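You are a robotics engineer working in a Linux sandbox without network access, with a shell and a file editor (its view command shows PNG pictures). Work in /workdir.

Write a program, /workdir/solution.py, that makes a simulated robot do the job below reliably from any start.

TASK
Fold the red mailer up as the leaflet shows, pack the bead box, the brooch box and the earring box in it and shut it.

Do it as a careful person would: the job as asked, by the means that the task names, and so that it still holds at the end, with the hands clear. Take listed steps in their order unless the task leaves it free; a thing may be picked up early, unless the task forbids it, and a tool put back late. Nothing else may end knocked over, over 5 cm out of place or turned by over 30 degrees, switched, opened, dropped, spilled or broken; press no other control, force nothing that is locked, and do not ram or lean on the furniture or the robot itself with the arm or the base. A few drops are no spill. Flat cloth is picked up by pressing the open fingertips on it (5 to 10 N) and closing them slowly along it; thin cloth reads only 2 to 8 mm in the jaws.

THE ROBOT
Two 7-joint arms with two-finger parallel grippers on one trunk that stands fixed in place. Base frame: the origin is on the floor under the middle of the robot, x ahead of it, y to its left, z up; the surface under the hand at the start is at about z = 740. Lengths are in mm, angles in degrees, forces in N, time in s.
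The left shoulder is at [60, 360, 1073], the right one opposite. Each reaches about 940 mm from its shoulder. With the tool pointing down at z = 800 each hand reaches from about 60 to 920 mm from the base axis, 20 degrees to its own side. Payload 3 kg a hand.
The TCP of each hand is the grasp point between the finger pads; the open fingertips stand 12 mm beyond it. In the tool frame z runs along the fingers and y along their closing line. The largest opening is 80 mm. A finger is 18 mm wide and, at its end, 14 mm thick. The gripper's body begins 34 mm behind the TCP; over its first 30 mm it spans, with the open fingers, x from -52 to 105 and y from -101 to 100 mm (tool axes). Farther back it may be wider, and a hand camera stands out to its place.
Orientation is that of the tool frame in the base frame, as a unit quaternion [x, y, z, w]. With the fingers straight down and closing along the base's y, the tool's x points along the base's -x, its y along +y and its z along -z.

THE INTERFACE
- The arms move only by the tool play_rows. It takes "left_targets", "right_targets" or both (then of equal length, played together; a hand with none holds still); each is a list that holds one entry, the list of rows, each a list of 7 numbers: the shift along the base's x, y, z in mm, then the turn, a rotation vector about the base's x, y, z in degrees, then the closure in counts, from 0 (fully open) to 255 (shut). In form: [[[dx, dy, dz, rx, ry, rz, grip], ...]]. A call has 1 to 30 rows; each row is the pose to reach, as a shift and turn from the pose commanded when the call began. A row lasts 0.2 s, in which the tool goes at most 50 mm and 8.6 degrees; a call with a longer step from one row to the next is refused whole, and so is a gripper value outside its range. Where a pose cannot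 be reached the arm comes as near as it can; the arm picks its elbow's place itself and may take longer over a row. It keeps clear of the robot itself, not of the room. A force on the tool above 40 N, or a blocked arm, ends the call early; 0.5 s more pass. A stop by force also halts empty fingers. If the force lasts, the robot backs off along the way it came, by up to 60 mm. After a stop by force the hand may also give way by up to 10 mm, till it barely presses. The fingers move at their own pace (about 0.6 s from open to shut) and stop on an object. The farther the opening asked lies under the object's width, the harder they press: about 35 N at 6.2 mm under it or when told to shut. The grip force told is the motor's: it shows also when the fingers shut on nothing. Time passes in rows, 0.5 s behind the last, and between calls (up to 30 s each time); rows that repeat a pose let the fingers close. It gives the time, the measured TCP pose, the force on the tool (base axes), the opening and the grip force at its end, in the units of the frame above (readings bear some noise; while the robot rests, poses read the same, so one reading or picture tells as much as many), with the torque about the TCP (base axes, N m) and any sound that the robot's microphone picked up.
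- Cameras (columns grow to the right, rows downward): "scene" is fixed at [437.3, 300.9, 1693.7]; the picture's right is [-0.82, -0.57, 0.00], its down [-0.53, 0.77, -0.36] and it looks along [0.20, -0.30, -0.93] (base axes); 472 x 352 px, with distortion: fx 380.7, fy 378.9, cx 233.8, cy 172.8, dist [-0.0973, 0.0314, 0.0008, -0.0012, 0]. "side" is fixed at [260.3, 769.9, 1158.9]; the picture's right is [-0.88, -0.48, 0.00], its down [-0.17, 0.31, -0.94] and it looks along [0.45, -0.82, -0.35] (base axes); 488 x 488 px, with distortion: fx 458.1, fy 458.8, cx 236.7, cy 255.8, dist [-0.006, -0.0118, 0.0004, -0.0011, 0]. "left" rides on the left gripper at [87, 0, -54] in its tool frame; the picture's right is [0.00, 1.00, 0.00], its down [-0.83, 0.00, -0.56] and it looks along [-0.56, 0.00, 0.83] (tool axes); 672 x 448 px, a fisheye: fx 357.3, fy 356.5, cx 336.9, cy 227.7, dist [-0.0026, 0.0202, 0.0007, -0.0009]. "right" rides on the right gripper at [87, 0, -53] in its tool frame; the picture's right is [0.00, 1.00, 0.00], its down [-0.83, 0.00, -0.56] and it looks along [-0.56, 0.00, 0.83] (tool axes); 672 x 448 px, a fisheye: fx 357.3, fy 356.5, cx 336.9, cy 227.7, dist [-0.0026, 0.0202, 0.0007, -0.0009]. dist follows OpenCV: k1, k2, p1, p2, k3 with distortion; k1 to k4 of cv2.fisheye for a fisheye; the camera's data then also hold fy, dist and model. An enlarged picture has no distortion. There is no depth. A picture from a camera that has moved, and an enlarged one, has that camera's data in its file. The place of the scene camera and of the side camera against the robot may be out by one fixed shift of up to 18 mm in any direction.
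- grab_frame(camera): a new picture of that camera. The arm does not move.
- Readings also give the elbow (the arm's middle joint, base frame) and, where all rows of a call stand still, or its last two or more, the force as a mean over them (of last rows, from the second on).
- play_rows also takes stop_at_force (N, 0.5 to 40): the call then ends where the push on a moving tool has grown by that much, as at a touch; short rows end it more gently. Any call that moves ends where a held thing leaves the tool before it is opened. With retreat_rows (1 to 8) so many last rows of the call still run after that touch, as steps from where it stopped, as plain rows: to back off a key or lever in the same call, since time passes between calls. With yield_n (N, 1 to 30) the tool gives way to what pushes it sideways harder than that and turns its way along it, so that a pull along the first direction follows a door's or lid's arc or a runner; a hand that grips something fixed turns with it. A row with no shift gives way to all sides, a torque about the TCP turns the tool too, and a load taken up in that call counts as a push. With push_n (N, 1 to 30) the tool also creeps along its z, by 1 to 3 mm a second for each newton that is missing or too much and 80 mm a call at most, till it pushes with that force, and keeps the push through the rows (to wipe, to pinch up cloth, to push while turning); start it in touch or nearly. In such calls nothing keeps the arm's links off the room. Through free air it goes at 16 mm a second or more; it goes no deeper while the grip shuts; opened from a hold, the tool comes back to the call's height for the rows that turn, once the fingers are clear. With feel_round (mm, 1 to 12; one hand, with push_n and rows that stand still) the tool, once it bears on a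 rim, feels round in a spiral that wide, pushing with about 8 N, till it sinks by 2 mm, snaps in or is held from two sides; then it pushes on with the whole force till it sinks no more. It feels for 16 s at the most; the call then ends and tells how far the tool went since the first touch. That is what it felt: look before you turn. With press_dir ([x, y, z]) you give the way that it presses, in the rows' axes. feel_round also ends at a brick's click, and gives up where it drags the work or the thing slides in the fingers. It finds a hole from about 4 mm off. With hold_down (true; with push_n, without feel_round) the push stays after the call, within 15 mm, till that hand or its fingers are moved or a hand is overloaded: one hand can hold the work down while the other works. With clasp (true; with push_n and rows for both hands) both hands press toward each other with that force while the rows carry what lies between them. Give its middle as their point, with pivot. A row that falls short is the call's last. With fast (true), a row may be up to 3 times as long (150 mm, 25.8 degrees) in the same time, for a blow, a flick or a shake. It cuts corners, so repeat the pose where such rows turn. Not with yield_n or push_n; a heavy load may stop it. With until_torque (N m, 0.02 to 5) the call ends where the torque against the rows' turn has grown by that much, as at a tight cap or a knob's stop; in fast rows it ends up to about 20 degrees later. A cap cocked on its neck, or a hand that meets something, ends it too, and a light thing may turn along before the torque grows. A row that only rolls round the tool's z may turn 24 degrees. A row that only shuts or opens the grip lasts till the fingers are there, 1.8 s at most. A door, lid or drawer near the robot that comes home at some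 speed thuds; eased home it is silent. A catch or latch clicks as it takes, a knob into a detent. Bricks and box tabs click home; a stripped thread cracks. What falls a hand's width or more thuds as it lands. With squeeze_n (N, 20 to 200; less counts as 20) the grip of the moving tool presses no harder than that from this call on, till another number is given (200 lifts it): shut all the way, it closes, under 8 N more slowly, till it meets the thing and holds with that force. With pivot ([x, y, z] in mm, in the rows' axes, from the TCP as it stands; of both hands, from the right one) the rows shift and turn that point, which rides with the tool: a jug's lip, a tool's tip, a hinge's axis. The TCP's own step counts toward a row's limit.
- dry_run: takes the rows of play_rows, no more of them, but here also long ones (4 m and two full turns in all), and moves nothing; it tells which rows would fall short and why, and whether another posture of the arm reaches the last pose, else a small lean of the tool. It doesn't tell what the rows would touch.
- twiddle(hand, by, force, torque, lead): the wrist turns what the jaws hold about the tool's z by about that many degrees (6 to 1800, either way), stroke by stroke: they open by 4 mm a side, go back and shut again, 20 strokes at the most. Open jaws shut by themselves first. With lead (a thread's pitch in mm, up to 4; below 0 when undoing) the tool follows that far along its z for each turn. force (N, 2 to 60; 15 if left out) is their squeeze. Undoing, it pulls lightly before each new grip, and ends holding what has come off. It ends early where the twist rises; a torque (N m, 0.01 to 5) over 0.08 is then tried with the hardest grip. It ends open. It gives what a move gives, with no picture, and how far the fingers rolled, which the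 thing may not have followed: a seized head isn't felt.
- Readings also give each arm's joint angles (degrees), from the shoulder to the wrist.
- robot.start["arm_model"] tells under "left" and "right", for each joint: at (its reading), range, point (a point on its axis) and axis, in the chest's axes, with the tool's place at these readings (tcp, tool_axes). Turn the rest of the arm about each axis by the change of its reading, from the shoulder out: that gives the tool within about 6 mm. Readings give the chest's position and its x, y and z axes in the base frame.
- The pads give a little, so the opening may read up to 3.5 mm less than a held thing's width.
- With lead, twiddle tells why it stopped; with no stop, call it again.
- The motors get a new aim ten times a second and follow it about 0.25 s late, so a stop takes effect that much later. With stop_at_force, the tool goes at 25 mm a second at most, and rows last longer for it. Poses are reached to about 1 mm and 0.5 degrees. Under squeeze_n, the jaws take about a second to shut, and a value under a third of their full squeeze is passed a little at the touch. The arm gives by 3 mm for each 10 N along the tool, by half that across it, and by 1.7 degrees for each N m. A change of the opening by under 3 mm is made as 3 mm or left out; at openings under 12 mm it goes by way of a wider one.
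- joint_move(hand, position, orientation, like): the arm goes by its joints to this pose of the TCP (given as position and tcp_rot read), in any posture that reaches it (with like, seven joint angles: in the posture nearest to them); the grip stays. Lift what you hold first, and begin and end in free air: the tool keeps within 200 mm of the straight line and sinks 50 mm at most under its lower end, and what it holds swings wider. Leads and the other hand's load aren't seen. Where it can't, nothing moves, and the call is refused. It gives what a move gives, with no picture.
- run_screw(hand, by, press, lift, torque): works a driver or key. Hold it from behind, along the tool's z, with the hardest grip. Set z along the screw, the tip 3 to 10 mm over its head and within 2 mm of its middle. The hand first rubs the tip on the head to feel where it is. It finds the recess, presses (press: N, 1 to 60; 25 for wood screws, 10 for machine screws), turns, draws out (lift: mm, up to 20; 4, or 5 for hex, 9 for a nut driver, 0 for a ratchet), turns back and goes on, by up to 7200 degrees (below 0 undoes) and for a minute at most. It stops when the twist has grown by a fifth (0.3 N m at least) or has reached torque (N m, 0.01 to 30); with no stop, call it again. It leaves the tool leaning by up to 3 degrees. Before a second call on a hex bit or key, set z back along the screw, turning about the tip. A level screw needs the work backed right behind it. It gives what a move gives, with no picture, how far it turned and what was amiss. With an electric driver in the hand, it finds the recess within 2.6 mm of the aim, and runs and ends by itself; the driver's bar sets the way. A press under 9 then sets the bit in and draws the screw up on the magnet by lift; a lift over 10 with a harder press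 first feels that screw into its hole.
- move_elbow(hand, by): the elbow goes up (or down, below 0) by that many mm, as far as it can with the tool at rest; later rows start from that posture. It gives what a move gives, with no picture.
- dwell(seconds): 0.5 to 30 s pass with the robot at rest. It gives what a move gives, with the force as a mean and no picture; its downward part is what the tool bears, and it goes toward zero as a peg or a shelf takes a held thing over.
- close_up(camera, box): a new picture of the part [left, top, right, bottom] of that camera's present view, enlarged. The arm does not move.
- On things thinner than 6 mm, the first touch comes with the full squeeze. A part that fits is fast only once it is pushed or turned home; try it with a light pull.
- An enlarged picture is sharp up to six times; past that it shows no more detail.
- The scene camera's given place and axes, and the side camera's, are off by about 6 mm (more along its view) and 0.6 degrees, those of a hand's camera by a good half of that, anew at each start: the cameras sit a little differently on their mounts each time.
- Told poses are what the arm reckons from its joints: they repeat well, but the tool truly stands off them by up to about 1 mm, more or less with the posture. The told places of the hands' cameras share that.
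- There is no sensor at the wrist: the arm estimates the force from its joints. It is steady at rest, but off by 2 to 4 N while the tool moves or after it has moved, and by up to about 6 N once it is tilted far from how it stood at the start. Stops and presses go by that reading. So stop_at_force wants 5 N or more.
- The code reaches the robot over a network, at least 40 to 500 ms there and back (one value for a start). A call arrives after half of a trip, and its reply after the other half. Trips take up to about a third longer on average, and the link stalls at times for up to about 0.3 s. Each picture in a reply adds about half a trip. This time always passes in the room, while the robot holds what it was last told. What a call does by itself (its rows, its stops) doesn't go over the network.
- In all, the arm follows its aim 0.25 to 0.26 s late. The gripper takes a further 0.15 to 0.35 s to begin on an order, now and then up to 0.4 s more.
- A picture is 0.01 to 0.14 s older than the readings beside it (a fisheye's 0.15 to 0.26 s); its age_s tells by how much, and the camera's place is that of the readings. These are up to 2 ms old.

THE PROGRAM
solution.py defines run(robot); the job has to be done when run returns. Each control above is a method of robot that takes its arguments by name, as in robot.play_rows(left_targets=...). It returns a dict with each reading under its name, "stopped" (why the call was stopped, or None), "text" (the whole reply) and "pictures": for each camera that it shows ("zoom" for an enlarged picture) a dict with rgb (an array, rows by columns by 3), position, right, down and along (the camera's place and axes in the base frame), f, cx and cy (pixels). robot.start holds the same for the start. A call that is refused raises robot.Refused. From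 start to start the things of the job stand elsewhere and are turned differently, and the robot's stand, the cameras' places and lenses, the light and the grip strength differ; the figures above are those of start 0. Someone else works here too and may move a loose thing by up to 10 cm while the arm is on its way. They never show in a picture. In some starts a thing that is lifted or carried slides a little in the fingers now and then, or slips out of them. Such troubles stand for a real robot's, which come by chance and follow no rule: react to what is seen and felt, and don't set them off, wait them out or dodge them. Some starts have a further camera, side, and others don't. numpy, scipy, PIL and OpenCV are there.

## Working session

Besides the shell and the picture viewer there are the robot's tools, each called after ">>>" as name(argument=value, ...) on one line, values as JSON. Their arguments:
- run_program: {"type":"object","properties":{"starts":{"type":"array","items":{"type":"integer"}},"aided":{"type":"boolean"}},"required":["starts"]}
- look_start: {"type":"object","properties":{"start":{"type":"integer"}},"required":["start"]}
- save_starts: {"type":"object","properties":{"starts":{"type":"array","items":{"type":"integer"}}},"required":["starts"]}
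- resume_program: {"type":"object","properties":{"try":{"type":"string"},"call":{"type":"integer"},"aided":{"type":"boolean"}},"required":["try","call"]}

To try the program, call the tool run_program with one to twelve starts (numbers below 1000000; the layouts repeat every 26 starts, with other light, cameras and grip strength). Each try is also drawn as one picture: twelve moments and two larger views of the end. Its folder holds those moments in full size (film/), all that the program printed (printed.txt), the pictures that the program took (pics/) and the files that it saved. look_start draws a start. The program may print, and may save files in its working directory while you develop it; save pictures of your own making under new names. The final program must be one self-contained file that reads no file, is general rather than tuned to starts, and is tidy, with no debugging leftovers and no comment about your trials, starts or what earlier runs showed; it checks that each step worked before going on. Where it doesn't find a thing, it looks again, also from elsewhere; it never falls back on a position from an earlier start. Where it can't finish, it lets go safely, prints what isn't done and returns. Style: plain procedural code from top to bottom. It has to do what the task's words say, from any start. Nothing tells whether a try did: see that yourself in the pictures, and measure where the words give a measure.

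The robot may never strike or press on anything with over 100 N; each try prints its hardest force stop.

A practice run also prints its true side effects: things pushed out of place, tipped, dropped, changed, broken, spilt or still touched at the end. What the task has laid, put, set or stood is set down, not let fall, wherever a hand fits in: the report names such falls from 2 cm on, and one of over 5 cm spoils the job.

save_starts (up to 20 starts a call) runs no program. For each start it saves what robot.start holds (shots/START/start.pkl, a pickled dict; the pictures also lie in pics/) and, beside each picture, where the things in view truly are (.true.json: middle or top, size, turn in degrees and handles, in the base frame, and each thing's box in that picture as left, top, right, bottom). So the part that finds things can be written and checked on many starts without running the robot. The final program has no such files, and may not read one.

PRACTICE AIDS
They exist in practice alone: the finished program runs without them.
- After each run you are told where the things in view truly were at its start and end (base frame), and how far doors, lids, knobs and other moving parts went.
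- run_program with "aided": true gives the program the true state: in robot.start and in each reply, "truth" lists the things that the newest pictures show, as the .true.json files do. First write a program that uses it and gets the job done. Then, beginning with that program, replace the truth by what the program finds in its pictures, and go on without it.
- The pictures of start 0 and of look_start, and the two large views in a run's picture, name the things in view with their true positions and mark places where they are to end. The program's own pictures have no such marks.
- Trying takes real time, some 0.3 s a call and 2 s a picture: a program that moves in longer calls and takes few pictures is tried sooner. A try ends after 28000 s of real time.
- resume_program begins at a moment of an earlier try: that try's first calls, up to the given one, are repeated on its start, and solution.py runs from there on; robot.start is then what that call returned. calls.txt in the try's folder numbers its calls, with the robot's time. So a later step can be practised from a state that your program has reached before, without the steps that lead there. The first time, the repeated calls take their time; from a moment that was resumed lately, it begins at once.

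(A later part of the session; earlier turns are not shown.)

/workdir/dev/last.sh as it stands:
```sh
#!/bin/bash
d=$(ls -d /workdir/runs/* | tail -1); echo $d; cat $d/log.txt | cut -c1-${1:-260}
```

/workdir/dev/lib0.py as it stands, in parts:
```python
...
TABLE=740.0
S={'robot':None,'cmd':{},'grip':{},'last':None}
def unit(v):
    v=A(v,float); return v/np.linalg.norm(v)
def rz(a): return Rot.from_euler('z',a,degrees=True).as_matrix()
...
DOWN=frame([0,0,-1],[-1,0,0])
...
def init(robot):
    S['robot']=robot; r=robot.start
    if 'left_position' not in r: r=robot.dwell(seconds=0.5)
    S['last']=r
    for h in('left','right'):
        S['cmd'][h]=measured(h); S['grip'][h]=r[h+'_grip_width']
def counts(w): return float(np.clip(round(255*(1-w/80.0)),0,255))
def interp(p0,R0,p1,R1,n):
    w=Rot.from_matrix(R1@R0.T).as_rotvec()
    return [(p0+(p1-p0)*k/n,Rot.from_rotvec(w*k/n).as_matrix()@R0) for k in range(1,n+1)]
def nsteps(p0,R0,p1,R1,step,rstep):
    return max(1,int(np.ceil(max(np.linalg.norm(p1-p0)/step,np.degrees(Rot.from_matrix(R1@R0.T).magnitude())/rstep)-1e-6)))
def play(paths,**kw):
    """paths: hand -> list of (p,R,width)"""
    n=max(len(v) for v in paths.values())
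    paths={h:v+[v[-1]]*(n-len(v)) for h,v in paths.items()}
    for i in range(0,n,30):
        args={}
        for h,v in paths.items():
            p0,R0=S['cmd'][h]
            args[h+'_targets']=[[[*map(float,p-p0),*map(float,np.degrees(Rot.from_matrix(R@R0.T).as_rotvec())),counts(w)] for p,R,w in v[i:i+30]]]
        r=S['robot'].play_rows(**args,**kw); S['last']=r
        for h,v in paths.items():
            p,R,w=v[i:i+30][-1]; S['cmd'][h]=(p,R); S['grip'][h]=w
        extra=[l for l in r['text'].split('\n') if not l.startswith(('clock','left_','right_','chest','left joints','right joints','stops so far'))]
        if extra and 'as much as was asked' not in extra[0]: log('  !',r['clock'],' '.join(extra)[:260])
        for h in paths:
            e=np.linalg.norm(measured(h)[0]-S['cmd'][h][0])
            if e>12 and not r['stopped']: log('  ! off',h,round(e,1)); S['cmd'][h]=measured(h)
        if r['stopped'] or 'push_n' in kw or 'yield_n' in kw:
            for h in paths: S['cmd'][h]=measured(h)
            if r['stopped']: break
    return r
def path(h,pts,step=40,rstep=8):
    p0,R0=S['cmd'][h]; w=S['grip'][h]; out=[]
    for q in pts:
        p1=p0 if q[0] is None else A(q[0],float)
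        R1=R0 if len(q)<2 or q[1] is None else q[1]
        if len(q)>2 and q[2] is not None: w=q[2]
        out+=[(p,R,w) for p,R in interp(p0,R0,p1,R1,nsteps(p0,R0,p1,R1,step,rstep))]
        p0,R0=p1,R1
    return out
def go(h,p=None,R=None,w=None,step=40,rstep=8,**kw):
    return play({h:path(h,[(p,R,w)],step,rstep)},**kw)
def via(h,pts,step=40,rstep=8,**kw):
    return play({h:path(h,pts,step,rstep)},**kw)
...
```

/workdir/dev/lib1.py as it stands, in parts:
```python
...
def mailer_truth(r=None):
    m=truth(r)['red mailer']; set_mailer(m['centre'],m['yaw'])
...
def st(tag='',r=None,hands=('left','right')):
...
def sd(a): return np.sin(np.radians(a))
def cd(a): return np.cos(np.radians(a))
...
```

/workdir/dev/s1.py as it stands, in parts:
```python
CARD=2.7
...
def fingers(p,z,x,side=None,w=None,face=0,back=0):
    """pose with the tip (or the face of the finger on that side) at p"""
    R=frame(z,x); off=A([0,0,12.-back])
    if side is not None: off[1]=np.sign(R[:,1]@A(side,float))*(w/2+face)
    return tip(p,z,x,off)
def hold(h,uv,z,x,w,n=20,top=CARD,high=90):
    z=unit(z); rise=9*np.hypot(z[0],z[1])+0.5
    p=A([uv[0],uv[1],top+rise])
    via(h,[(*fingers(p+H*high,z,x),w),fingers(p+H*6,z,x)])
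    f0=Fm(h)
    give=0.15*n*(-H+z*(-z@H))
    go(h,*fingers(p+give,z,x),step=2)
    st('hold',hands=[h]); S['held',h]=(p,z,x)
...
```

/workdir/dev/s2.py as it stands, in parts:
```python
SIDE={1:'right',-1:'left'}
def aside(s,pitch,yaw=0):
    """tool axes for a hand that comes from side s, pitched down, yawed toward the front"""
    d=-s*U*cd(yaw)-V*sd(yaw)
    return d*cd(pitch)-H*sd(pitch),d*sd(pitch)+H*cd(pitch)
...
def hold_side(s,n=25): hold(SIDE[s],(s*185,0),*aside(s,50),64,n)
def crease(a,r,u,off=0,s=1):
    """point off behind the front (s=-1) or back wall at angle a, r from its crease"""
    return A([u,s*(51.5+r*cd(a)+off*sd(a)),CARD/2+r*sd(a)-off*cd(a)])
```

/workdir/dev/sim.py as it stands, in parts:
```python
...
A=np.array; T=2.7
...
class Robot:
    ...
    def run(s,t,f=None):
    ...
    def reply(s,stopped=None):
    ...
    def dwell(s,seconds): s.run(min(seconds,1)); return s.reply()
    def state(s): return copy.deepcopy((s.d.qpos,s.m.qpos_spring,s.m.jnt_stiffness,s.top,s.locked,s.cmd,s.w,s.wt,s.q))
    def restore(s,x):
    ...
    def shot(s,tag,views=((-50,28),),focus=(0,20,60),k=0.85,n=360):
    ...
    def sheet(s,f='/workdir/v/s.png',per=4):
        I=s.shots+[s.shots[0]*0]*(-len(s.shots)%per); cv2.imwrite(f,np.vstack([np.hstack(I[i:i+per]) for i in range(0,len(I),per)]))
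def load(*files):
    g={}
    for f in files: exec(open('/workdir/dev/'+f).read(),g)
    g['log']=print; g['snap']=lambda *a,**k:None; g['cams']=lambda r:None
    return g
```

View /workdir/start0/pics/000_scene.png

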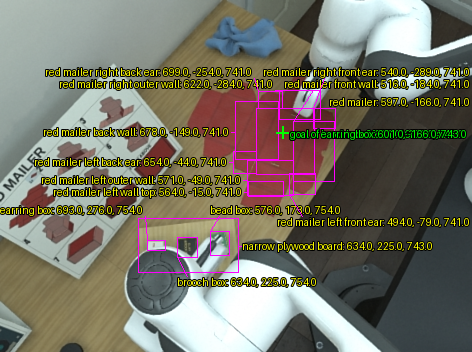

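```bash
cd /workdir; ls -la v | head -60; ls runs/015_start2 runs/015_start2/film; cat runs/015_start2/printed.txt | head -30; cat dev/e3.py; dev/last.sh
```

```text
total 13924
drwxr-xr-x 2 agent agent    4096 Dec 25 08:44 .
drwxr-xr-x 8 agent agent    4096 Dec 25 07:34 ..
-rw-r--r-- 1 agent agent 3552745 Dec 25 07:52 a.png
-rw-r--r-- 1 agent agent 1112263 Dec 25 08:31 b.png
-rw-r--r-- 1 agent agent 1928095 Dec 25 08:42 c.png
-rw-r--r-- 1 agent agent 1182702 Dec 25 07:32 r0.png
-rw-r--r-- 1 agent agent  209673 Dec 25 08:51 s.png
-rw-r--r-- 1 agent agent 3140563 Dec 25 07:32 scenes0.png
-rw-r--r-- 1 agent agent 3112656 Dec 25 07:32 scenes1.png
runs/015_start2:
calls.txt
film
film.png
log.txt
pics
printed.txt
solution.py

runs/015_start2/film:
00_0s.png
01_7s.png
02_15s.png
03_26s.png
04_31s.png
05_44s.png
06_49s.png
07_61s.png
08_67s.png
09_79s.png
10_87s.png
11_93s.png
def run(robot):
    init(robot); cams(robot); mailer_truth(robot.start); snap()
    turn_to([575,-190],-95)
    lift_front(); lift_back()
/workdir/runs/015_start2
hold       t4 r:[-0.2, 0.6, 3.5] F[3.2, -2.6, 8.6] w80 | M[0, 0, 1] y-133 t0 
dragged    t7 r:[16.1, -42.3, 3.4] F[-0.5, 1.1, 7.3] w80 | M[4, -17, 1] y-126 t0 
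{'c': array([ 603., -199.,  740.]), 'R': array([[-0.59399343,  0.80446989,  0.        ],
       [-0.80446989, -0.59399343, -0.        ],
       [-0.        ,  0.        ,  1.        ]])}
hold       t23 r:[0.4, 9.7, 8.0] F[3.7, -3.5, 15.1] w80 | M[0, 0, 1] y-126 t0 
felt9      t35 l:[-30.5, -165.2, 0.5] F[-1.0, -9.9, 3.9] w78 | M[0, 2, 1] y-127 t0 
arc10      t37 l:[-30.5, -163.9, 8.8] F[-2.4, -5.1, -0.8] w79 | M[0, 4, 1] y-127 t0 F=7
arc30      t39 l:[-30.8, -156.6, 29.2] F[-1.3, -8.3, -0.2] w79 | M[-1, 4, 1] y-127 t0 F=27
arc45      t41 l:[-31.0, -146.3, 43.9] F[-1.3, -10.3, 3.4] w78 | M[-1, 4, 1] y-127 t0 F=43
top        t44 l:[-29.5, -91.7, 53.1] F[1.4, -3.1, 4.4] w80 r:[-0.0, 13.1, 8.1] F[3.3, 3.2, 12.5] w80 | M[-1, 4, 1] y-127 t0 F=101
rest       t49 l:[-30.0, -183.4, 120.1] F[-0.2, -1.0, 0.5] w80 r:[0.2, 12.4, 97.6] F[0.3, -0.1, 1.1] w80 | M[-1, 3, 1] y-127 t0 F=49
hold       t61 l:[-29.7, -9.3, 3.4] F[1.1, -2.1, 11.4] w80 | M[0, 0, 1] y-127 t0 F=49
felt9      t73 r:[123.2, 232.7, 0.9] F[3.3, 2.8, -0.1] w80 | M[-1, 1, 1] y-126 t0 F=49
arc6       t75 l:[-30.3, -8.7, 3.5] F[-1.2, -2.1, 11.5] w80 r:[122.5, 231.2, 19.0] F[2.1, 0.1, -1.5] w80 | M[-1, 1, 1] y-126 t0 F=49 B=4 lid=3
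arc15      t77 l:[-30.5, -8.4, 3.5] F[-1.1, -0.4, 10.4] w80 r:[121.7, 225.6, 46.7] F[0.7, -0.5, -1.3] w80 | M[-1, 1, 1] y-126 t0 F=49 B=11 lid=7
arc30      t79 l:[-30.4, -8.4, 3.5] F[-1.4, -0.8, 10.9] w80 r:[120.6, 207.3, 90.3] F[-0.2, -1.0, 0.2] w80 | M[-1, 1, 1] y-126 t0 F=49
arc45      t82 l:[-30.4, -8.4, 3.5] F[-1.2, -0.6, 10.8] w80 r:[120.0, 179.3, 127.5] F[-0.1, -1.9, -1.1] w80 | M[-1, 1, 1] y-126 t0 F=49
arc60      t84 l:[-30.3, -8.3, 3.5] F[-1.3, -0.8, 10.7] w80 r:[119.6, 141.5, 156.1] F[-0.3, -1.0, 1.0] w80 | M[-1, 1, 1] y-126 t0 F=49
arc75      t87 l:[-30.3, -8.3, 3.5] F[-1.6, -0.6, 10.5] w80 r:[118.4, 97.6, 173.9] F[0.1, -1.6, -0.1] w80 | M[-1, 1, 1] y-126 t0 F=49 lid=-1
down       t90 l:[-30.3, -8.4, 3.5] F[-1.3, -1.1, 11.1] w80 r:[119.6, 189.7, 115.9] F[1.5, -2.7, 0.5] w80 | M[-1, 1, 1] y-126 t0 F=49
rest       t93 l:[-30.2, -8.4, 3.5] F[-1.2, -0.2, 10.9] w80 r:[157.0, 189.9, 115.6] F[0.3, -1.6, -0.5] w80 | M[-1, 1, 1] y-126 t0 F=49
```

View /workdir/v/r0.png

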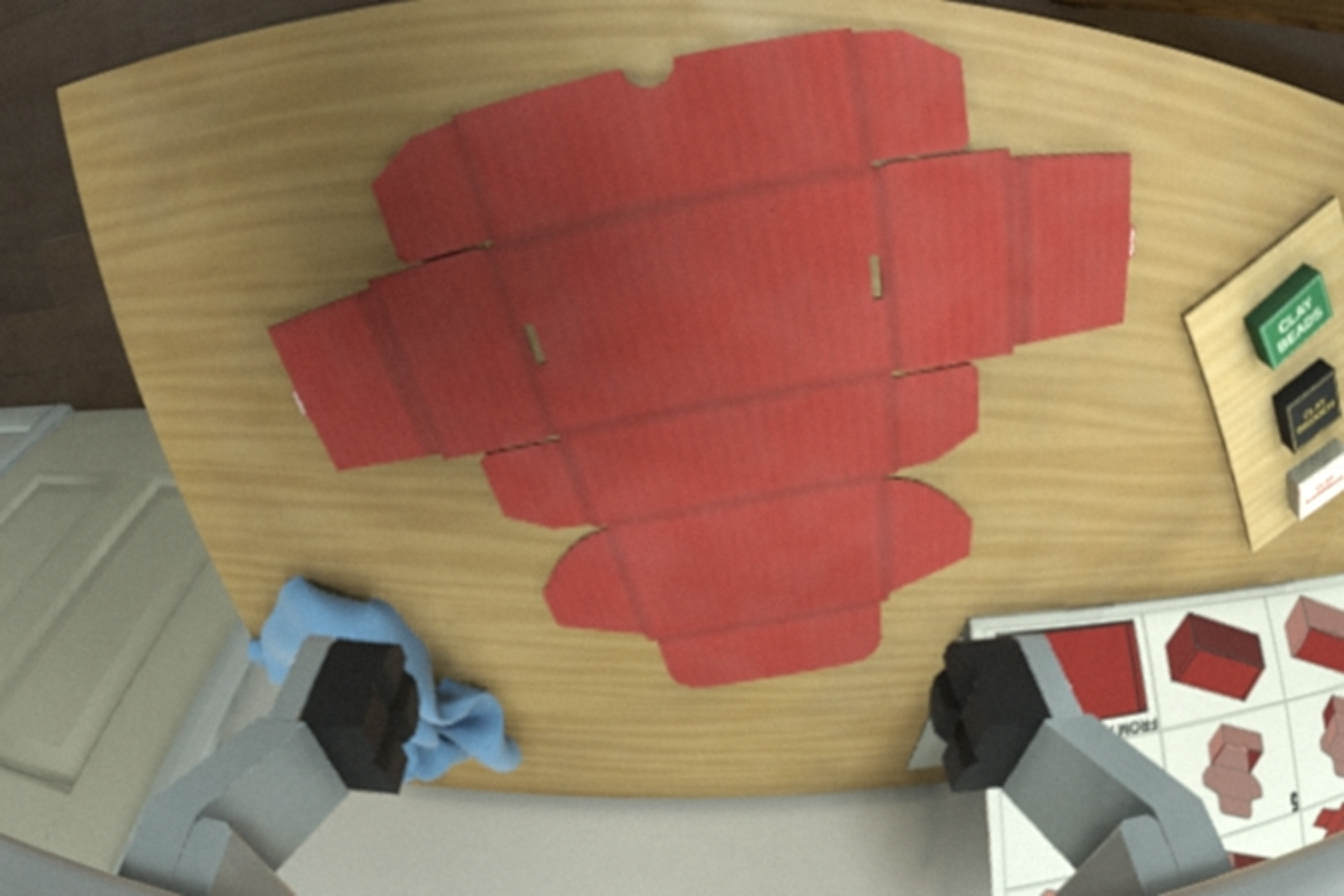

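View /workdir/runs/015_start2/film.png

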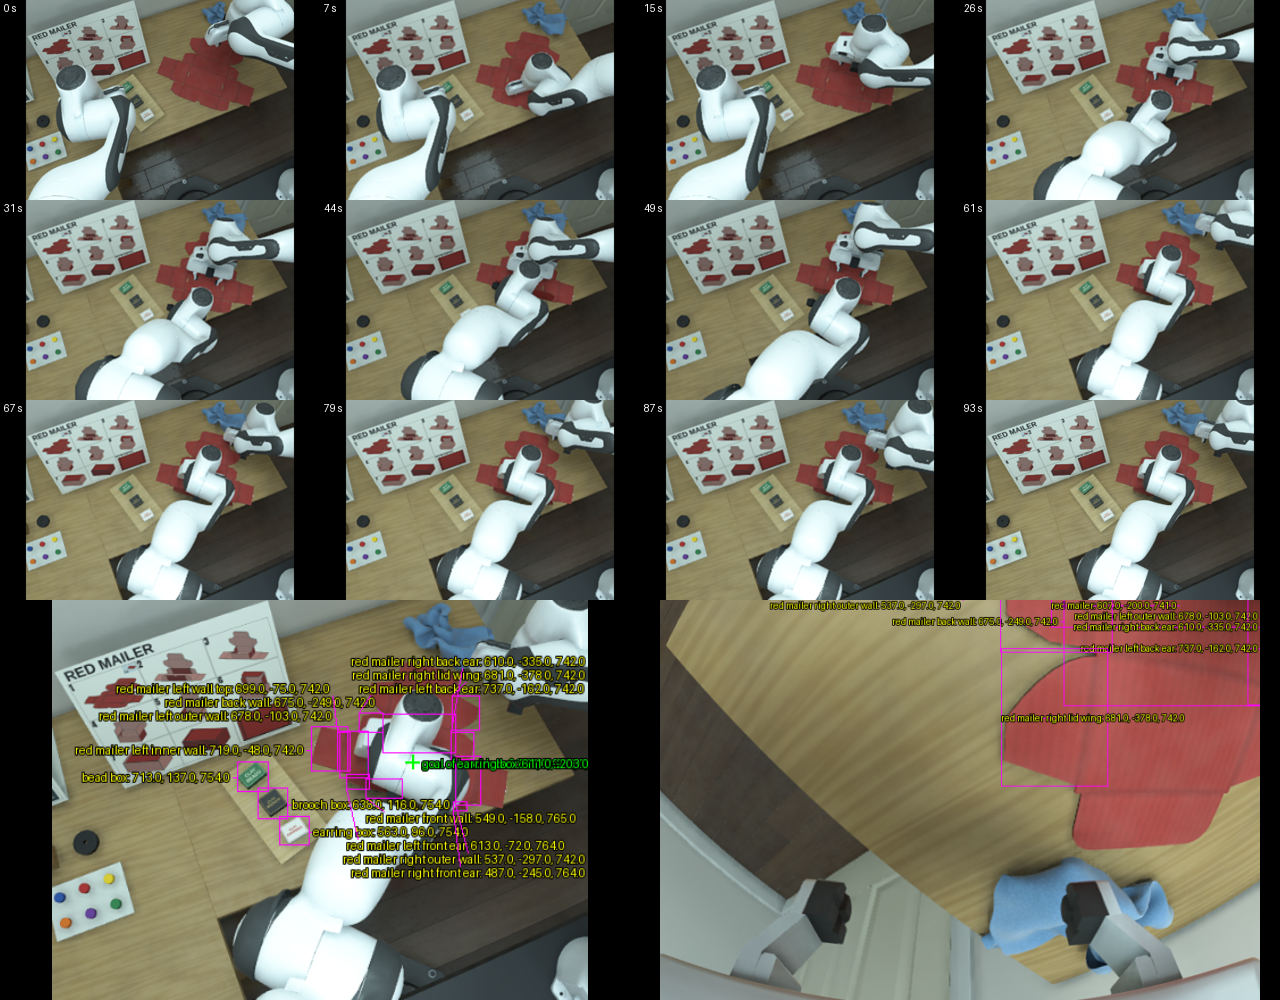

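```bash
cd /workdir; python3 -c "
import json,glob
f=sorted(glob.glob('shots/0/**/*scene*.true.json',recursive=True))[0]
d=json.load(open(f))
for t in (d if isinstance(d,list) else d.get('things',d))[:6]: print(t)
"; grep -hE "(F|Ro|Lo|Ri|Li|B)=1[1-9][0-9]" runs/*/log.txt | cut -c1-220 | head -40; grep -hE "=-[0-9]" runs/*/log.txt | cut -c1-220 | head
```

```text
{'name': 'red mailer', 'centre': [597.0, -166.0, 741.0], 'size': [176.0, 103.0, 3.0], 'yaw': -78.0, 'tilt': 0, 'foot_top_z': [740.0, 743.0], 'box': [256, 108, 314, 174]}
{'name': 'bead box', 'centre': [576.0, 173.0, 754.0], 'size': [55.0, 36.0, 16.0], 'yaw': 136.0, 'tilt': 0, 'foot_top_z': [746.0, 762.0], 'box': [210, 231, 229, 255]}
{'name': 'red mailer inside', 'top': [601.0, -166.0, 743.0], 'size': [132.0, 76.0], 'yaw': -78.0}
{'name': 'brooch box', 'centre': [634.0, 225.0, 754.0], 'size': [46.0, 46.0, 16.0], 'yaw': 131.0, 'tilt': 0, 'foot_top_z': [746.0, 762.0], 'box': [177, 237, 197, 257]}
{'name': 'earring box', 'centre': [693.0, 276.0, 754.0], 'size': [50.0, 40.0, 16.0], 'yaw': 127.0, 'tilt': 0, 'foot_top_z': [746.0, 762.0], 'box': [147, 240, 165, 250]}
{'name': 'red mailer front wall', 'centre': [516.0, -184.0, 741.0], 'moves': 'turns', 'axis': [-0.21, 0.98, 0.0], 'pivot': [547.0, -177.0, 741.0], 'now': 0.0, 'shut_open': [90.0, 0.0], 'box': [293, 121, 334, 181]}
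top120     t155 r:[-49.5, -46.2, 42.4] F[-2.4, -3.3, 2.4] w0 | M[1, -1, 1] y-87 t0 F=118
top140     t161 r:[-49.3, -32.3, 32.0] F[0.0, -7.1, 10.3] w0 | M[1, -1, 1] y-87 t0 F=138 Lfe=-3 Rfe=-3
top160     t169 r:[-50.0, -21.4, 26.6] F[2.1, -14.6, 30.0] w0 | M[-1, 9, 1] y-84 t0 F=143 Lfe=-9 Rfe=-9
top170     t177 r:[-50.9, -19.0, 26.6] F[-2.1, -2.7, 10.5] w9 | M[-3, 26, 1] y-82 t0 F=140 Lfe=-7 Rfe=-7
top178     t186 r:[-51.4, -9.9, 21.7] F[-2.5, -0.6, 4.8] w0 | M[-10, 46, 1] y-76 t0 F=136 Lfe=-3 Rfe=-3
top178     t195 r:[-50.8, -9.6, 13.2] F[-0.4, -3.1, 21.9] w0 | M[-11, 50, 1] y-75 t0 F=139 Lfe=-5 Rfe=-5
held       t216 r:[-50.8, -10.4, 11.8] F[-1.0, -3.9, 19.0] w0 | M[-11, 51, 1] y-75 t0 F=142 Lfe=-12 Rfe=-12
arc5       t28 r:[-59.3, -122.3, 4.2] F[2.0, -3.5, -1.5] w0 | M[-1, 5, 2] y-87 t0 F=2 Lo=-1 Li=1
arc10      t29 r:[-59.6, -122.1, 9.2] F[0.7, -4.4, -2.6] w0 | M[-1, 5, 6] y-87 t0 F=4 Lo=-4 Lt=1 Li=2
arc20      t30 r:[-59.4, -118.7, 19.8] F[1.2, -4.6, -3.0] w0 | M[-3, 9, 18] y-86 t4 F=6 Lo=-6 Lt=4 Li=5
arc30      t32 r:[-59.6, -114.5, 28.7] F[2.4, -6.2, -2.9] w0 | M[-4, 15, 29] y-84 t8 F=8 Lo=-5 Lt=6 Li=7
arc40      t33 r:[-59.4, -107.7, 37.6] F[1.3, -6.5, -3.5] w0 | M[-10, 25, 43] y-81 t14 F=10 B=-1 Lo=-4 Lt=8 Li=10
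arc50      t35 r:[-59.5, -100.4, 44.9] F[1.6, -5.1, -2.6] w0 | M[-17, 34, 53] y-78 t19 F=11 B=-1 Lo=-2 Lt=10 Li=11
top140     t161 r:[-49.3, -32.3, 32.0] F[0.0, -7.1, 10.3] w0 | M[1, -1, 1] y-87 t0 F=138 Lfe=-3 Rfe=-3
rest       t166 r:[-49.1, -107.7, 33.9] F[-0.2, 1.4, -0.7] w0 | M[1, -1, 2] y-87 t0 F=71 Lfe=-1 Rfe=-1
top160     t169 r:[-50.0, -21.4, 26.6] F[2.1, -14.6, 30.0] w0 | M[-1, 9, 1] y-84 t0 F=143 Lfe=-9 Rfe=-9
rest       t174 r:[-48.6, -107.7, 34.1] F[-1.3, 1.2, 0.1] w0 | M[-1, 9, 2] y-84 t0 F=77 Lfe=-3 Rfe=-3
```

```bash
cd /workdir/dev; python3 - <<'E'
s=open('lib0.py').read()
old=s[s.index('def interp('):s.index('def nsteps(')]
new='''def split(R,mid=0):
    """an orientation as a lean (rotation vector) after a roll about the vertical"""
    z=R[:,2]; ax=np.cross([0,0,-1.],z); lean=ax/(np.linalg.norm(ax)+1e-12)*np.arccos(np.clip(-z[2],-1,1))
    x=Rot.from_rotvec(-lean).apply(R[:,0]); roll=np.degrees(np.arctan2(-x[1],-x[0]))
    return lean,(roll-mid+180)%360-180+mid
def interp(p0,R0,p1,R1,n,mid=0):
    (l0,r0),(l1,r1)=split(R0,mid),split(R1,mid)
    return [(p0+(p1-p0)*t,Rot.from_rotvec(l0+(l1-l0)*t).as_matrix()@rz(r0+(r1-r0)*t)@DOWN) for t in np.arange(1,n+1)/n]
'''
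s=s.replace(old,new)
old=s[s.index('def nsteps('):s.index('def play(')]
new='''def nsteps(p0,R0,p1,R1,step,rstep,mid=0):
    (l0,r0),(l1,r1)=split(R0,mid),split(R1,mid)
    turn=np.degrees(np.linalg.norm(l1-l0))*0.75+abs(r1-r0)
    turn=max(turn,np.degrees(Rot.from_matrix(R1@R0.T).magnitude()))
    return max(1,int(np.ceil(max(np.linalg.norm(p1-p0)/step,turn/rstep)-1e-6)))
'''
s=s.replace(old,new)
s=s.replace("interp(p0,R0,p1,R1,nsteps(p0,R0,p1,R1,step,rstep))]","interp(p0,R0,p1,R1,nsteps(p0,R0,p1,R1,step,rstep,mid),mid)]").replace("w=S['grip'][h]; out=[]","w=S['grip'][h]; out=[]; mid=45 if h=='left' else -45")
open('lib0.py','w').write(s)
E
cat > s3.py <<'E'
def std(p,w=0,lean=None,side=None,face=0):
    """hand from above, jaws along u, camera to the front; lean: (toward u, toward v) of the hand, degrees"""
    lu,lv=lean or (0,0); z=-unit([np.tan(np.radians(lu)),np.tan(np.radians(lv)),1])
    return fingers(p,z,-V+z*0,side,w,face)
def transit(h,p,R,w=None,high=190):
    p0,R0=S['cmd'][h]; top=TABLE+high
    up=A([p0[0],p0[1],max(p0[2],top)]); over=A([p[0],p[1],max(p[2],top)])
    via(h,[(up,R0),(over,R,w),(p,R)])
def overfold_front(h,u=20,deep=138):
    at=lambda a,r,off=7:std(crease(a,r,u,off,-1)+H*0,0,(0,-15))
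    transit(h,*std([u,-135,25],0,(0,-15)),0,high=120)
    via(h,[std([u,-110,25],0,(0,-15))]+[at(a,r) for a,r in((70,40),(90,44),(110,48),(125,50),(deep,50))],step=10); st('F over',hands=[h])
    via(h,[at(110,52),at(80,55,15),std([u,-100,90],0,(0,-15))],step=25); st('F rest',hands=[h])
def ear_point(s,f,a,e,d,r,off):
    """point off behind the ear (side s, front f=-1 or back f=1), d from its crease, r up the wall"""
    up=f*V*cd(a)+H*sd(a); n=-f*V*sd(a)+H*cd(a); out=s*U*sd(e)-n*cd(e)
    return A([s*85,f*51.5,CARD/2])+up*r+(s*U*cd(e)+n*sd(e))*d+out*off
def front_ear(s,deep=150):
    h=SIDE[s]
    def at(e,a,d=32,extra=0):
        p=ear_point(s,-1,a,e,d,30,1.4+extra); p[2]=26
        return std(p+s*U*14*sd(e)-V*9*cd(e),0)
    transit(h,*std([s*118,-100,26],0),0,high=110)
    via(h,[at(e,a) for e,a in((0,80),(25,85),(50,85),(75,80),(100,72),(125,65),(deep,58))],step=10); st('ear',hands=[h]); shot('ear')
    p,R=at(deep-25,70,extra=5); via(h,[(p,R),(p+H*70,R)],step=20); st('ear rest',hands=[h])
def lift_flap(s):
    h=SIDE[s]; at=lambda u,hh:std([s*u,-28,hh],0,None,-s*U,14)
    transit(h,*at(229,6),0,high=110); via(h,[at(229,0.2),at(223,0.2)],step=2)
    for k in range(5): go(h,*at(222-k,0.2)); st(f'push{222-k}',hands=[h])
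    u0=218
    via(h,[at(u0-65*(1-cd(t))-t/40,0.2+64*sd(t)) for t in(2,4,7,10,15,20)],step=7); st('flap20',hands=[h])
    via(h,[at(u0-65*(1-cd(t))-t/40,0.2+64*sd(t)) for t in(27,34,41,48,55,62,70)],step=7); st('flap70',hands=[h]); shot('flap70',views=((-90,10),))
    via(h,[at(195,52),at(232,50)],step=15); st('flap rest',hands=[h])
def crease_top(s):
    h=SIDE[s]
    def at(b,d,lean): return std([s*(155+d*cd(b)+2*sd(b)),-10,5+d*sd(b)-2*cd(b)],0,(s*lean,0),-s*U,14)
    via(h,[std([s*232,-10,18],0,(s*20,0),-s*U,14),at(35,45,20)]+[at(b,d,20) for b,d in((55,42),(75,40),(95,40),(115,42),(135,44),(155,46),(168,46))],step=12); st('top',hands=[h]); shot('top',views=((-90,10),))
    via(h,[at(130,48,20),at(90,50,20),std([s*200,-10,60],0,(s*20,0),-s*U,14)],step=20); st('top rest',hands=[h]); shot('top rest',views=((-90,10),))
E
cat > l2.py <<'E'
import sim,time,pickle
g=sim.load('lib0.py','lib1.py','s1.py','s2.py','s3.py'); globals().update(g)
r=sim.Robot((575,-170),-90,ik=True); t=time.time()
r.preset({'front wall':70,'back wall':138,'right back ear':0})
init(r); mailer_truth(r.start); st('start')
transit('left',*fingers([-185,0,90],*aside(-1,55)),64); hold_side(-1)
overfold_front('right'); front_ear(1); r.preset({'right back ear':140}); lift_flap(1); crease_top(1)
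r.sheet(); print(time.time()-t); pickle.dump((r.state(),S['cmd'],S['grip']),open('B.pkl','wb'))
E
python3 - <<'E'
s=open('/workdir/dev/sim.py').read()
s=s.replace("    def state(s):","""    def preset(s,d):
        for n,a in d.items():
            i=s.names.index(n); s.top[i]=np.radians(a); s.d.qpos[s.hq[i]]=s.setf*np.radians(a); s.m.qpos_spring[s.hq[i]]=s.setf*np.radians(a)
        s.run(0.3); s.start=s.reply()
    def state(s):""")
open('/workdir/dev/sim.py','w').write(s)
E
python3 l2.py
```

```text
start      t0 l:[-483.6, -41.1, 239.7] F[0.0, 0.0, 0.0] w80 r:[10.8, -20.0, 243.8] F[0.0, 0.0, 0.0] w80 | M[0, 0, 1] y-90 t0 F=36 B=69 lid=-1
hold       t8 l:[-184.1, 0.0, 7.3] F[2.1, 0.0, 18.8] w64 | M[0, 0, 1] y-90 t0 F=36 B=69 lid=-1 Lt=-2 Li=2
F over     t14 r:[20.1, -19.6, 40.5] F[0.5, -3.4, 1.3] w-0 | M[1, 9, 1] y-88 t0 F=127 B=69 lid=-1 Lt=-4 Li=3
F rest     t15 r:[20.0, -100.0, 90.0] F[0.0, -0.0, 0.0] w0 | M[1, 9, 1] y-88 t0 F=66 B=69 lid=-1 Lt=-3 Li=3
ear        t21 r:[65.1, -45.1, 26.0] F[0.6, -0.7, -0.0] w-0 | M[-4, 22, 2] y-84 t0 F=83 B=69 lid=-1 Lt=-3 Li=3 Rfe=20 Rt=3
ear rest   t22 r:[83.4, -28.7, 95.9] F[0.5, -1.2, -0.2] w-0 | M[-7, 23, 32] y-83 t12 F=92 B=69 lid=-1 Lo=2 Lt=3 Li=7 Rfe=20 Ro=-2 Rt=3
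push222    t27 r:[236.0, -28.0, 0.2] F[0.0, 0.0, 0.0] w-0 | M[-4, 24, 1] y-83 t0 F=66 B=69 lid=-1 Lt=-2 Li=2 Rfe=20 Rbe=73 Rt=3
push221    t28 r:[235.0, -28.0, 0.2] F[0.0, 0.0, 0.0] w-0 | M[-4, 24, 1] y-83 t0 F=66 B=69 lid=-1 Lt=-2 Li=2 Rfe=20 Rbe=73 Rt=3
push220    t29 r:[234.0, -28.0, 0.2] F[0.0, 0.0, 0.0] w-0 | M[-4, 24, 1] y-83 t0 F=66 B=69 lid=-1 Lt=-2 Li=2 Rfe=20 Rbe=73 Rt=3
  ! 29.3 hit {'right front ear/right body': 0.5}
push219    t29 r:[233.0, -28.0, 0.3] F[0.4, 0.1, 0.2] w0 | M[-4, 24, 1] y-83 t0 F=65 B=69 lid=-1 Lt=-2 Li=2 Rfe=21 Rbe=73 Rt=3
  ! 30.0 hit {'right front ear/right body': 1.4}
push218    t30 r:[232.1, -28.0, 0.4] F[1.1, 0.2, 0.7] w0 | M[-4, 24, 1] y-83 t0 F=64 B=69 lid=-1 Lt=-3 Li=2 Rfe=23 Rbe=73 Rt=3
  ! 31.7 hit {'right front ear/right body': 0.4}
flap20     t32 r:[227.6, -28.0, 22.1] F[0.0, 0.0, 0.0] w-0 | M[-4, 24, 1] y-83 t0 F=66 B=69 lid=-1 Lt=-2 Li=2 Rfe=20 Rbe=73 Rt=3
flap70     t35 r:[187.5, -28.0, 60.3] F[-0.0, -0.0, 0.0] w0 | M[-4, 24, 1] y-83 t0 F=66 B=69 lid=-1 Lt=-2 Li=2 Rfe=20 Rbe=73 Rt=3
flap rest  t36 r:[246.0, -28.0, 50.0] F[0.0, 0.0, -0.0] w-0 | M[-4, 24, 1] y-83 t0 F=66 B=69 lid=-1 Lt=-2 Li=2 Rfe=20 Rbe=73 Rt=3
top        t41 r:[123.7, -10.0, 11.8] F[0.7, -0.0, 0.0] w-0 | M[-4, 24, 1] y-83 t0 F=68 B=69 lid=-1 Lt=-3 Li=2 Rfe=52 Rbe=73 Rt=3
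top rest   t43 r:[213.2, -10.0, 55.2] F[0.0, 0.0, 0.0] w-0 | M[-4, 24, 1] y-83 t0 F=66 B=69 lid=-1 Lt=-2 Li=2 Rfe=28 Rbe=73 Rt=3
7.861219167709351
```

```bash
cd /workdir/dev; python3 - <<'E'
s=open('s3.py').read()
s+='''def hold_side(s,n=30):
    h=SIDE[s]; transit(h,*fingers([s*130,0,60],*aside(s,52)),76,high=150); hold(h,(s*130,0),*aside(s,52),76,n,high=50)
'''
s=s.replace("def overfold_front(h,u=20,deep=138):","def overfold_front(h,u=45,deep=138):")
s=s.replace("((70,40),(90,44),(110,48),(125,50),(deep,50))","((70,40),(90,42),(110,44),(125,44),(deep+6,44))")
open('s3.py','w').write(s)
s=open('l2.py').read()
s=s.replace("transit('left',*fingers([-185,0,90],*aside(-1,55)),64); ","")
open('l2.py','w').write(s)
E
python3 l2.py
```

```text
start      t0 l:[-483.6, -41.1, 239.7] F[0.0, 0.0, 0.0] w80 r:[10.8, -20.0, 243.8] F[0.0, 0.0, 0.0] w80 | M[0, 0, 1] y-90 t0 F=36 B=69 lid=-1
  ! 4.8 hands near 25 ('cam', 'body')
hold       t8 l:[-128.9, 0.0, 7.2] F[3.4, 0.0, 24.9] w76 | M[0, 0, 1] y-90 t0 F=36 B=69 lid=-1 Lt=2
F over     t14 r:[45.0, -20.8, 33.5] F[0.1, -4.5, 1.6] w-0 | M[0, 1, 1] y-89 t0 F=138 B=69 lid=-1 Lfe=-23 Lt=3 Rfe=-3
F rest     t15 r:[45.0, -100.0, 90.0] F[0.0, -0.0, 0.0] w0 | M[0, 1, 1] y-89 t0 F=72 B=69 lid=-1 Lt=3
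ear        t20 r:[65.3, -45.4, 26.1] F[2.0, -2.8, 0.5] w-0 | M[-19, 10, 1] y-87 t0 F=96 B=69 lid=-1 Lfe=-23 Lt=2 Rfe=14 Rt=6
ear rest   t22 r:[83.4, -28.5, 96.0] F[-0.0, 0.0, 0.0] w0 | M[-17, 13, 1] y-86 t0 F=72 B=69 lid=-1 Lfe=-7 Lt=2 Rfe=14 Rt=6
push222    t27 r:[236.0, -28.0, 0.2] F[0.0, 0.0, 0.0] w-0 | M[-17, 13, 1] y-86 t0 F=72 B=69 lid=-1 Lfe=-7 Lt=2 Rfe=14 Rbe=73 Rt=6
push221    t28 r:[235.0, -28.0, 0.2] F[0.0, 0.0, 0.0] w-0 | M[-17, 13, 1] y-86 t0 F=72 B=69 lid=-1 Lfe=-7 Lt=2 Rfe=14 Rbe=73 Rt=6
push220    t28 r:[234.0, -28.0, 0.2] F[0.0, 0.0, 0.0] w-0 | M[-17, 13, 1] y-86 t0 F=72 B=69 lid=-1 Lfe=-7 Lt=2 Rfe=14 Rbe=73 Rt=6
push219    t29 r:[233.0, -28.0, 0.2] F[0.0, 0.0, 0.0] w-0 | M[-17, 13, 1] y-86 t0 F=72 B=69 lid=-1 Lfe=-7 Lt=2 Rfe=14 Rbe=73 Rt=6
push218    t30 r:[232.0, -28.0, 0.2] F[0.0, 0.0, 0.0] w-0 | M[-17, 13, 1] y-86 t0 F=72 B=69 lid=-1 Lfe=-7 Lt=2 Rfe=14 Rbe=73 Rt=6
flap20     t32 r:[227.6, -28.0, 22.1] F[0.0, 0.0, 0.0] w-0 | M[-17, 13, 1] y-86 t0 F=72 B=69 lid=-1 Lfe=-7 Lt=2 Rfe=14 Rbe=73 Rt=6
flap70     t35 r:[187.5, -28.0, 60.3] F[-0.0, -0.0, 0.0] w0 | M[-17, 13, 1] y-86 t0 F=71 B=69 lid=-1 Lfe=-8 Lt=2 Rfe=14 Rbe=73 Rt=6
flap rest  t36 r:[246.0, -28.0, 50.0] F[0.0, 0.0, -0.0] w-0 | M[-17, 13, 1] y-86 t0 F=71 B=69 lid=-1 Lfe=-8 Lt=2 Rfe=14 Rbe=73 Rt=6
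top        t41 r:[123.6, -10.0, 11.7] F[-0.0, -0.0, -0.0] w0 | M[-17, 13, 1] y-86 t0 F=71 B=69 lid=-1 Lfe=-8 Lt=2 Rfe=14 Rbe=73 Rt=6
top rest   t43 r:[213.2, -10.0, 55.2] F[0.0, 0.0, 0.0] w-0 | M[-17, 13, 1] y-86 t0 F=71 B=69 lid=-1 Lfe=-8 Lt=2 Rfe=14 Rbe=73 Rt=6
8.498742818832397
```

```bash
cd /workdir/dev; python3 - <<'E'
s=open('s3.py').read()
a=s.index('def front_ear'); b=s.index('def lift_flap')
s=s[:a]+'''def front_ear(s,deep=140):
    h=SIDE[s]
    def at(e,a,d=37,extra=0):
        p=ear_point(s,-1,a,e,d,28,1.4+extra); p[2]=np.clip(p[2],24,30)
        return std(p-V*7*np.clip((90-e)/25,-1,1),0,(0,-22*np.clip((125-e)/60,0,1)),-s*U,14)
    transit(h,*at(0,72,extra=14),0,high=110)
    via(h,[at(e,a) for e,a in((0,75),(25,80),(50,80),(75,78),(100,72),(120,66),(deep,60))],step=10); st('ear',hands=[h]); shot('ear')
    p,R=at(deep-30,70,extra=5); via(h,[(p,R),(p+H*70,R)],step=20); st('ear rest',hands=[h])
'''+s[b:]
s=s.replace("s*130,0","s*150,0").replace("(s*130,0)","(s*150,0)")
s+='''def roll(s):
    h=SIDE[s]; v=-10
    pad=lambda u,hh,w,lean:(*std([s*u,v,hh],w,(s*lean,0),s*U,0),w)
    go(h,*std([s*215,v,110],80))
    via(h,[pad(200,60,80,0),pad(190,16,80,0)]); shot('jaws',views=((-90,10),))
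    for u,hh,w,lean in((160,16,80,5),(145,26,80,15),(130,38,80,25),(110,48,80,28),(92,50,80,28),(90,50,50,28),(90,50,50,0),(90,36,48,0),(90,23,42,0),(90,23,20,0),(90,23,8,0),(90,23,0,0)):
        go(h,*pad(u,hh,w,lean),step=10); st(f'r{u},{hh},{w}',hands=[h]); shot(f'{u} {hh} {w}',views=((-90,10),),k=1.3,focus=(s*100,0,60))
    go(h,*std([s*85,v,23],40),40); go(h,*std([s*85,v,130],40)); st('rolled')
'''
open('s3.py','w').write(s)
s=open('l2.py').read()
s=s.replace("crease_top(1)","crease_top(1); roll(1)").replace("'right back ear':140","'right back ear':105")
open('l2.py','w').write(s)
E
python3 l2.py
```

```text
start      t0 l:[-483.6, -41.1, 239.7] F[0.0, 0.0, 0.0] w80 r:[10.8, -20.0, 243.8] F[0.0, 0.0, 0.0] w80 | M[0, 0, 1] y-90 t0 F=36 B=69 lid=-1
hold       t8 l:[-149.0, -0.0, 7.2] F[2.9, -0.0, 24.4] w76 | M[0, 0, 1] y-90 t0 F=36 B=69 lid=-1 Li=3
F over     t14 r:[45.0, -20.7, 33.6] F[-0.0, -4.0, 1.9] w-0 | M[0, 3, 1] y-89 t0 F=137 B=69 lid=-1 Lfe=-1 Lt=-1 Li=3 Rfe=-1
F rest     t15 r:[45.0, -100.0, 90.0] F[0.0, -0.0, 0.0] w0 | M[0, 3, 1] y-89 t0 F=71 B=69 lid=-1 Lt=-1 Li=4
  ! 20.1 force right row 12 [ -4. -52.  14.]
ear        t20 r:[86.6, -31.6, 35.3] F[13.1, 0.3, 2.9] w-1 | M[-24, 14, 8] y-86 t4 F=78 B=70 lid=-1 Lfe=4 Lo=3 Lt=2 Li=2 Rfe=86 Ro=-2
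ear rest   t22 r:[90.5, -20.8, 99.1] F[-0.0, -0.0, 0.0] w0 | M[-25, 23, 1] y-82 t0 F=71 B=69 lid=-1 Lfe=3 Lt=3 Li=2 Rfe=47
push222    t26 r:[234.5, -28.0, 0.2] F[1.9, 0.0, 2.8] w-0 | M[-25, 23, 1] y-82 t0 F=71 B=69 lid=-1 Lfe=3 Lt=3 Li=2 Rfe=47 Rbe=55
push221    t27 r:[233.5, -28.0, 0.2] F[1.9, 0.0, 2.8] w-0 | M[-25, 23, 1] y-82 t0 F=71 B=69 lid=-1 Lfe=3 Lt=3 Li=2 Rfe=47 Rbe=55
push220    t28 r:[232.5, -28.0, 0.2] F[1.9, 0.0, 2.8] w-0 | M[-25, 23, 1] y-82 t0 F=71 B=69 lid=-1 Lfe=3 Lt=3 Li=2 Rfe=47 Rbe=55
push219    t28 r:[231.5, -28.0, 0.2] F[1.9, 0.0, 2.8] w-0 | M[-25, 23, 1] y-82 t0 F=71 B=69 lid=-1 Lfe=3 Lt=3 Li=2 Rfe=47 Rbe=55
push218    t29 r:[230.5, -28.0, 0.2] F[1.9, 0.0, 2.8] w-0 | M[-25, 23, 1] y-82 t0 F=71 B=69 lid=-1 Lfe=3 Lt=3 Li=2 Rfe=47 Rbe=55
flap20     t31 r:[225.8, -28.0, 21.2] F[-0.0, 0.0, 0.0] w0 | M[-25, 23, 1] y-82 t0 F=71 B=69 lid=-1 Lfe=3 Lt=3 Li=2 Rfe=47 Rbe=55
flap70     t34 r:[185.7, -28.0, 59.5] F[-0.0, 0.0, 0.0] w0 | M[-25, 23, 1] y-82 t0 F=71 B=69 lid=-1 Lfe=3 Lt=3 Li=2 Rfe=47 Rbe=55
flap rest  t36 r:[244.2, -28.0, 49.1] F[0.0, -0.0, -0.0] w-0 | M[-25, 23, 1] y-82 t0 F=71 B=69 lid=-1 Lfe=3 Lt=3 Li=2 Rfe=47 Rbe=55
top        t40 r:[121.8, -10.0, 10.8] F[-0.0, -0.0, -0.0] w0 | M[-25, 23, 1] y-82 t0 F=71 B=69 lid=-1 Lfe=3 Lt=3 Li=2 Rfe=47 Rbe=55
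top rest   t42 r:[211.3, -10.0, 54.3] F[0.0, 0.0, 0.0] w-0 | M[-25, 23, 1] y-82 t0 F=71 B=69 lid=-1 Lfe=3 Lt=3 Li=2 Rfe=47 Rbe=55
  ! 44.7 hit {'right front ear/right body': 7.7}
  ! 45.8 hit {'right front ear/right body': 2.5}
r160,16,80 t46 r:[119.0, -10.0, 18.9] F[4.7, 0.3, 0.7] w80 | M[-27, 23, 5] y-82 t1 F=74 B=69 lid=-1 Lfe=3 Lt=3 Li=2 Rfe=122 Rbe=55 Ro=-1
r145,26,80 t47 r:[105.5, -9.8, 35.7] F[6.1, 1.6, 0.2] w79 | M[-28, 23, 19] y-82 t8 F=61 B=70 lid=-1 Lfe=7 Lo=2 Lt=7 Li=2 Rfe=127 Rbe=55 Ro=-1
r130,38,80 t48 r:[92.3, -9.8, 54.0] F[2.4, 1.2, -0.4] w80 | M[-29, 24, 23] y-81 t9 F=59 B=70 lid=-1 Lfe=7 Lo=3 Lt=9 Li=2 Rfe=123 Rbe=55 Ro=-1
  ! 49.1 hit {'left lid wing/left body': 3.5}
r110,48,80 t49 r:[75.9, -9.6, 67.0] F[16.4, 2.6, 0.5] w81 | M[-36, 25, 44] y-81 t18 F=58 B=75 lid=18 Lfe=7 Lo=3 Lt=19 Li=2 Lw=-27 Rfe=139 Rbe=55 Ro=-34
  ! 50.0 hit {'left lid wing/left body': 3.7, 'left back ear/left body': 15.3}
r92,50,80  t50 r:[57.5, -9.8, 68.6] F[14.8, 1.5, -0.7] w82 | M[-39, 25, 59] y-80 t24 F=61 B=75 lid=33 Lfe=5 Lo=3 Lt=23 Li=2 Lw=-39 Rfe=180 Rbe=55 Ro=-64
  ! 50.9 hit {'left lid wing/left body': 2.0, 'left back ear/left body': 10.8}
r90,50,50  t51 r:[65.5, -9.7, 60.3] F[-2.4, 2.0, -1.3] w79 | M[-34, 25, 54] y-80 t21 F=50 B=76 lid=27 Lfe=4 Lbe=-1 Lo=3 Lt=28 Li=2 Lw=-35 Rfe=180 Rbe=55 Ro=-61
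  ! 52.0 hit {'left lid wing/left body': 2.8} force right row 2 [ -2. -46.  13.]
r90,50,50  t52 r:[75.5, -10.3, 58.6] F[27.0, 0.4, 3.9] w62 | M[-47, 18, 36] y-79 t18 F=40 B=76 lid=27 Lfe=29 Lbe=-19 Lo=14 Lt=15 Li=2 Lw=-44 Rfe=146 Rbe=55 Ro=-18 Rt=-1
  ! 52.9 hit {'left lid wing/left body': 2.9, 'right inner wall/right body': 0.4} force right row 1 [  7. -45.   8.]
r90,36,48  t53 r:[72.6, -9.0, 45.5] F[1.8, 0.4, -0.9] w48 | M[-51, 17, 9] y-77 t4 F=57 B=68 lid=20 Lfe=27 Lbe=-19 Lo=8 Lt=14 Li=1 Lw=-9 Rfe=114 Rbe=55 Ro=33 Rt=-1
  ! 54.0 hit {'right inner wall/right body': 0.8}
r90,23,42  t54 r:[70.9, -9.7, 27.3] F[16.2, 2.6, 14.7] w43 | M[-51, 17, 2] y-77 t0 F=60 B=65 lid=17 Lfe=24 Lbe=-15 Lo=6 Lt=14 Li=1 Rfe=135 Rbe=62 Ro=43 Rt=-7 Ri=-6
  ! 54.9 hit {'right inner wall/right body': 0.8}
r90,23,20  t55 r:[81.0, -9.7, 26.5] F[11.0, 2.9, 11.8] w22 | M[-52, 17, 2] y-76 t1 F=60 B=64 lid=17 Lfe=25 Lbe=-16 Lo=6 Lt=15 Li=1 Rfe=94 Rbe=60 Ro=42 Rt=-7 Ri=-6
  ! 55.6 hit {'right inner wall/right body': 1.7}
r90,23,8   t56 r:[84.4, -9.9, 27.2] F[-5.5, 1.5, 14.5] w19 | M[-49, 18, 1] y-77 t0 F=63 B=64 lid=17 Lfe=22 Lbe=-12 Lo=5 Lt=14 Li=1 Rfe=94 Rbe=61 Ro=42 Rt=-8 Ri=-7
  ! 56.3 hit {'right inner wall/right body': 0.4}
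r90,23,0   t56 r:[88.0, -10.2, 27.0] F[-7.6, -0.3, 13.7] w19 | M[-46, 18, 1] y-77 t0 F=71 B=65 lid=17 Lfe=19 Lbe=-11 Lo=5 Lt=14 Li=1 Rfe=94 Rbe=60 Ro=41 Rt=-7 Ri=-6
  ! 58.1 hit {'left inner wall/left blk': 0.1}
rolled     t58 l:[-169.9, 0.7, 15.7] F[-0.0, -0.1, 0.1] w76 r:[84.4, -10.1, 129.9] F[0.0, 0.0, 0.0] w40 | M[-44, 23, 1] y-78 t0 F=71 B=69 lid=17 Lfe=19 Lbe=-5 Lo=5 Lt=14 Li=1 Rfe=94 Rbe=55 Ro=23
12.315649509429932
```

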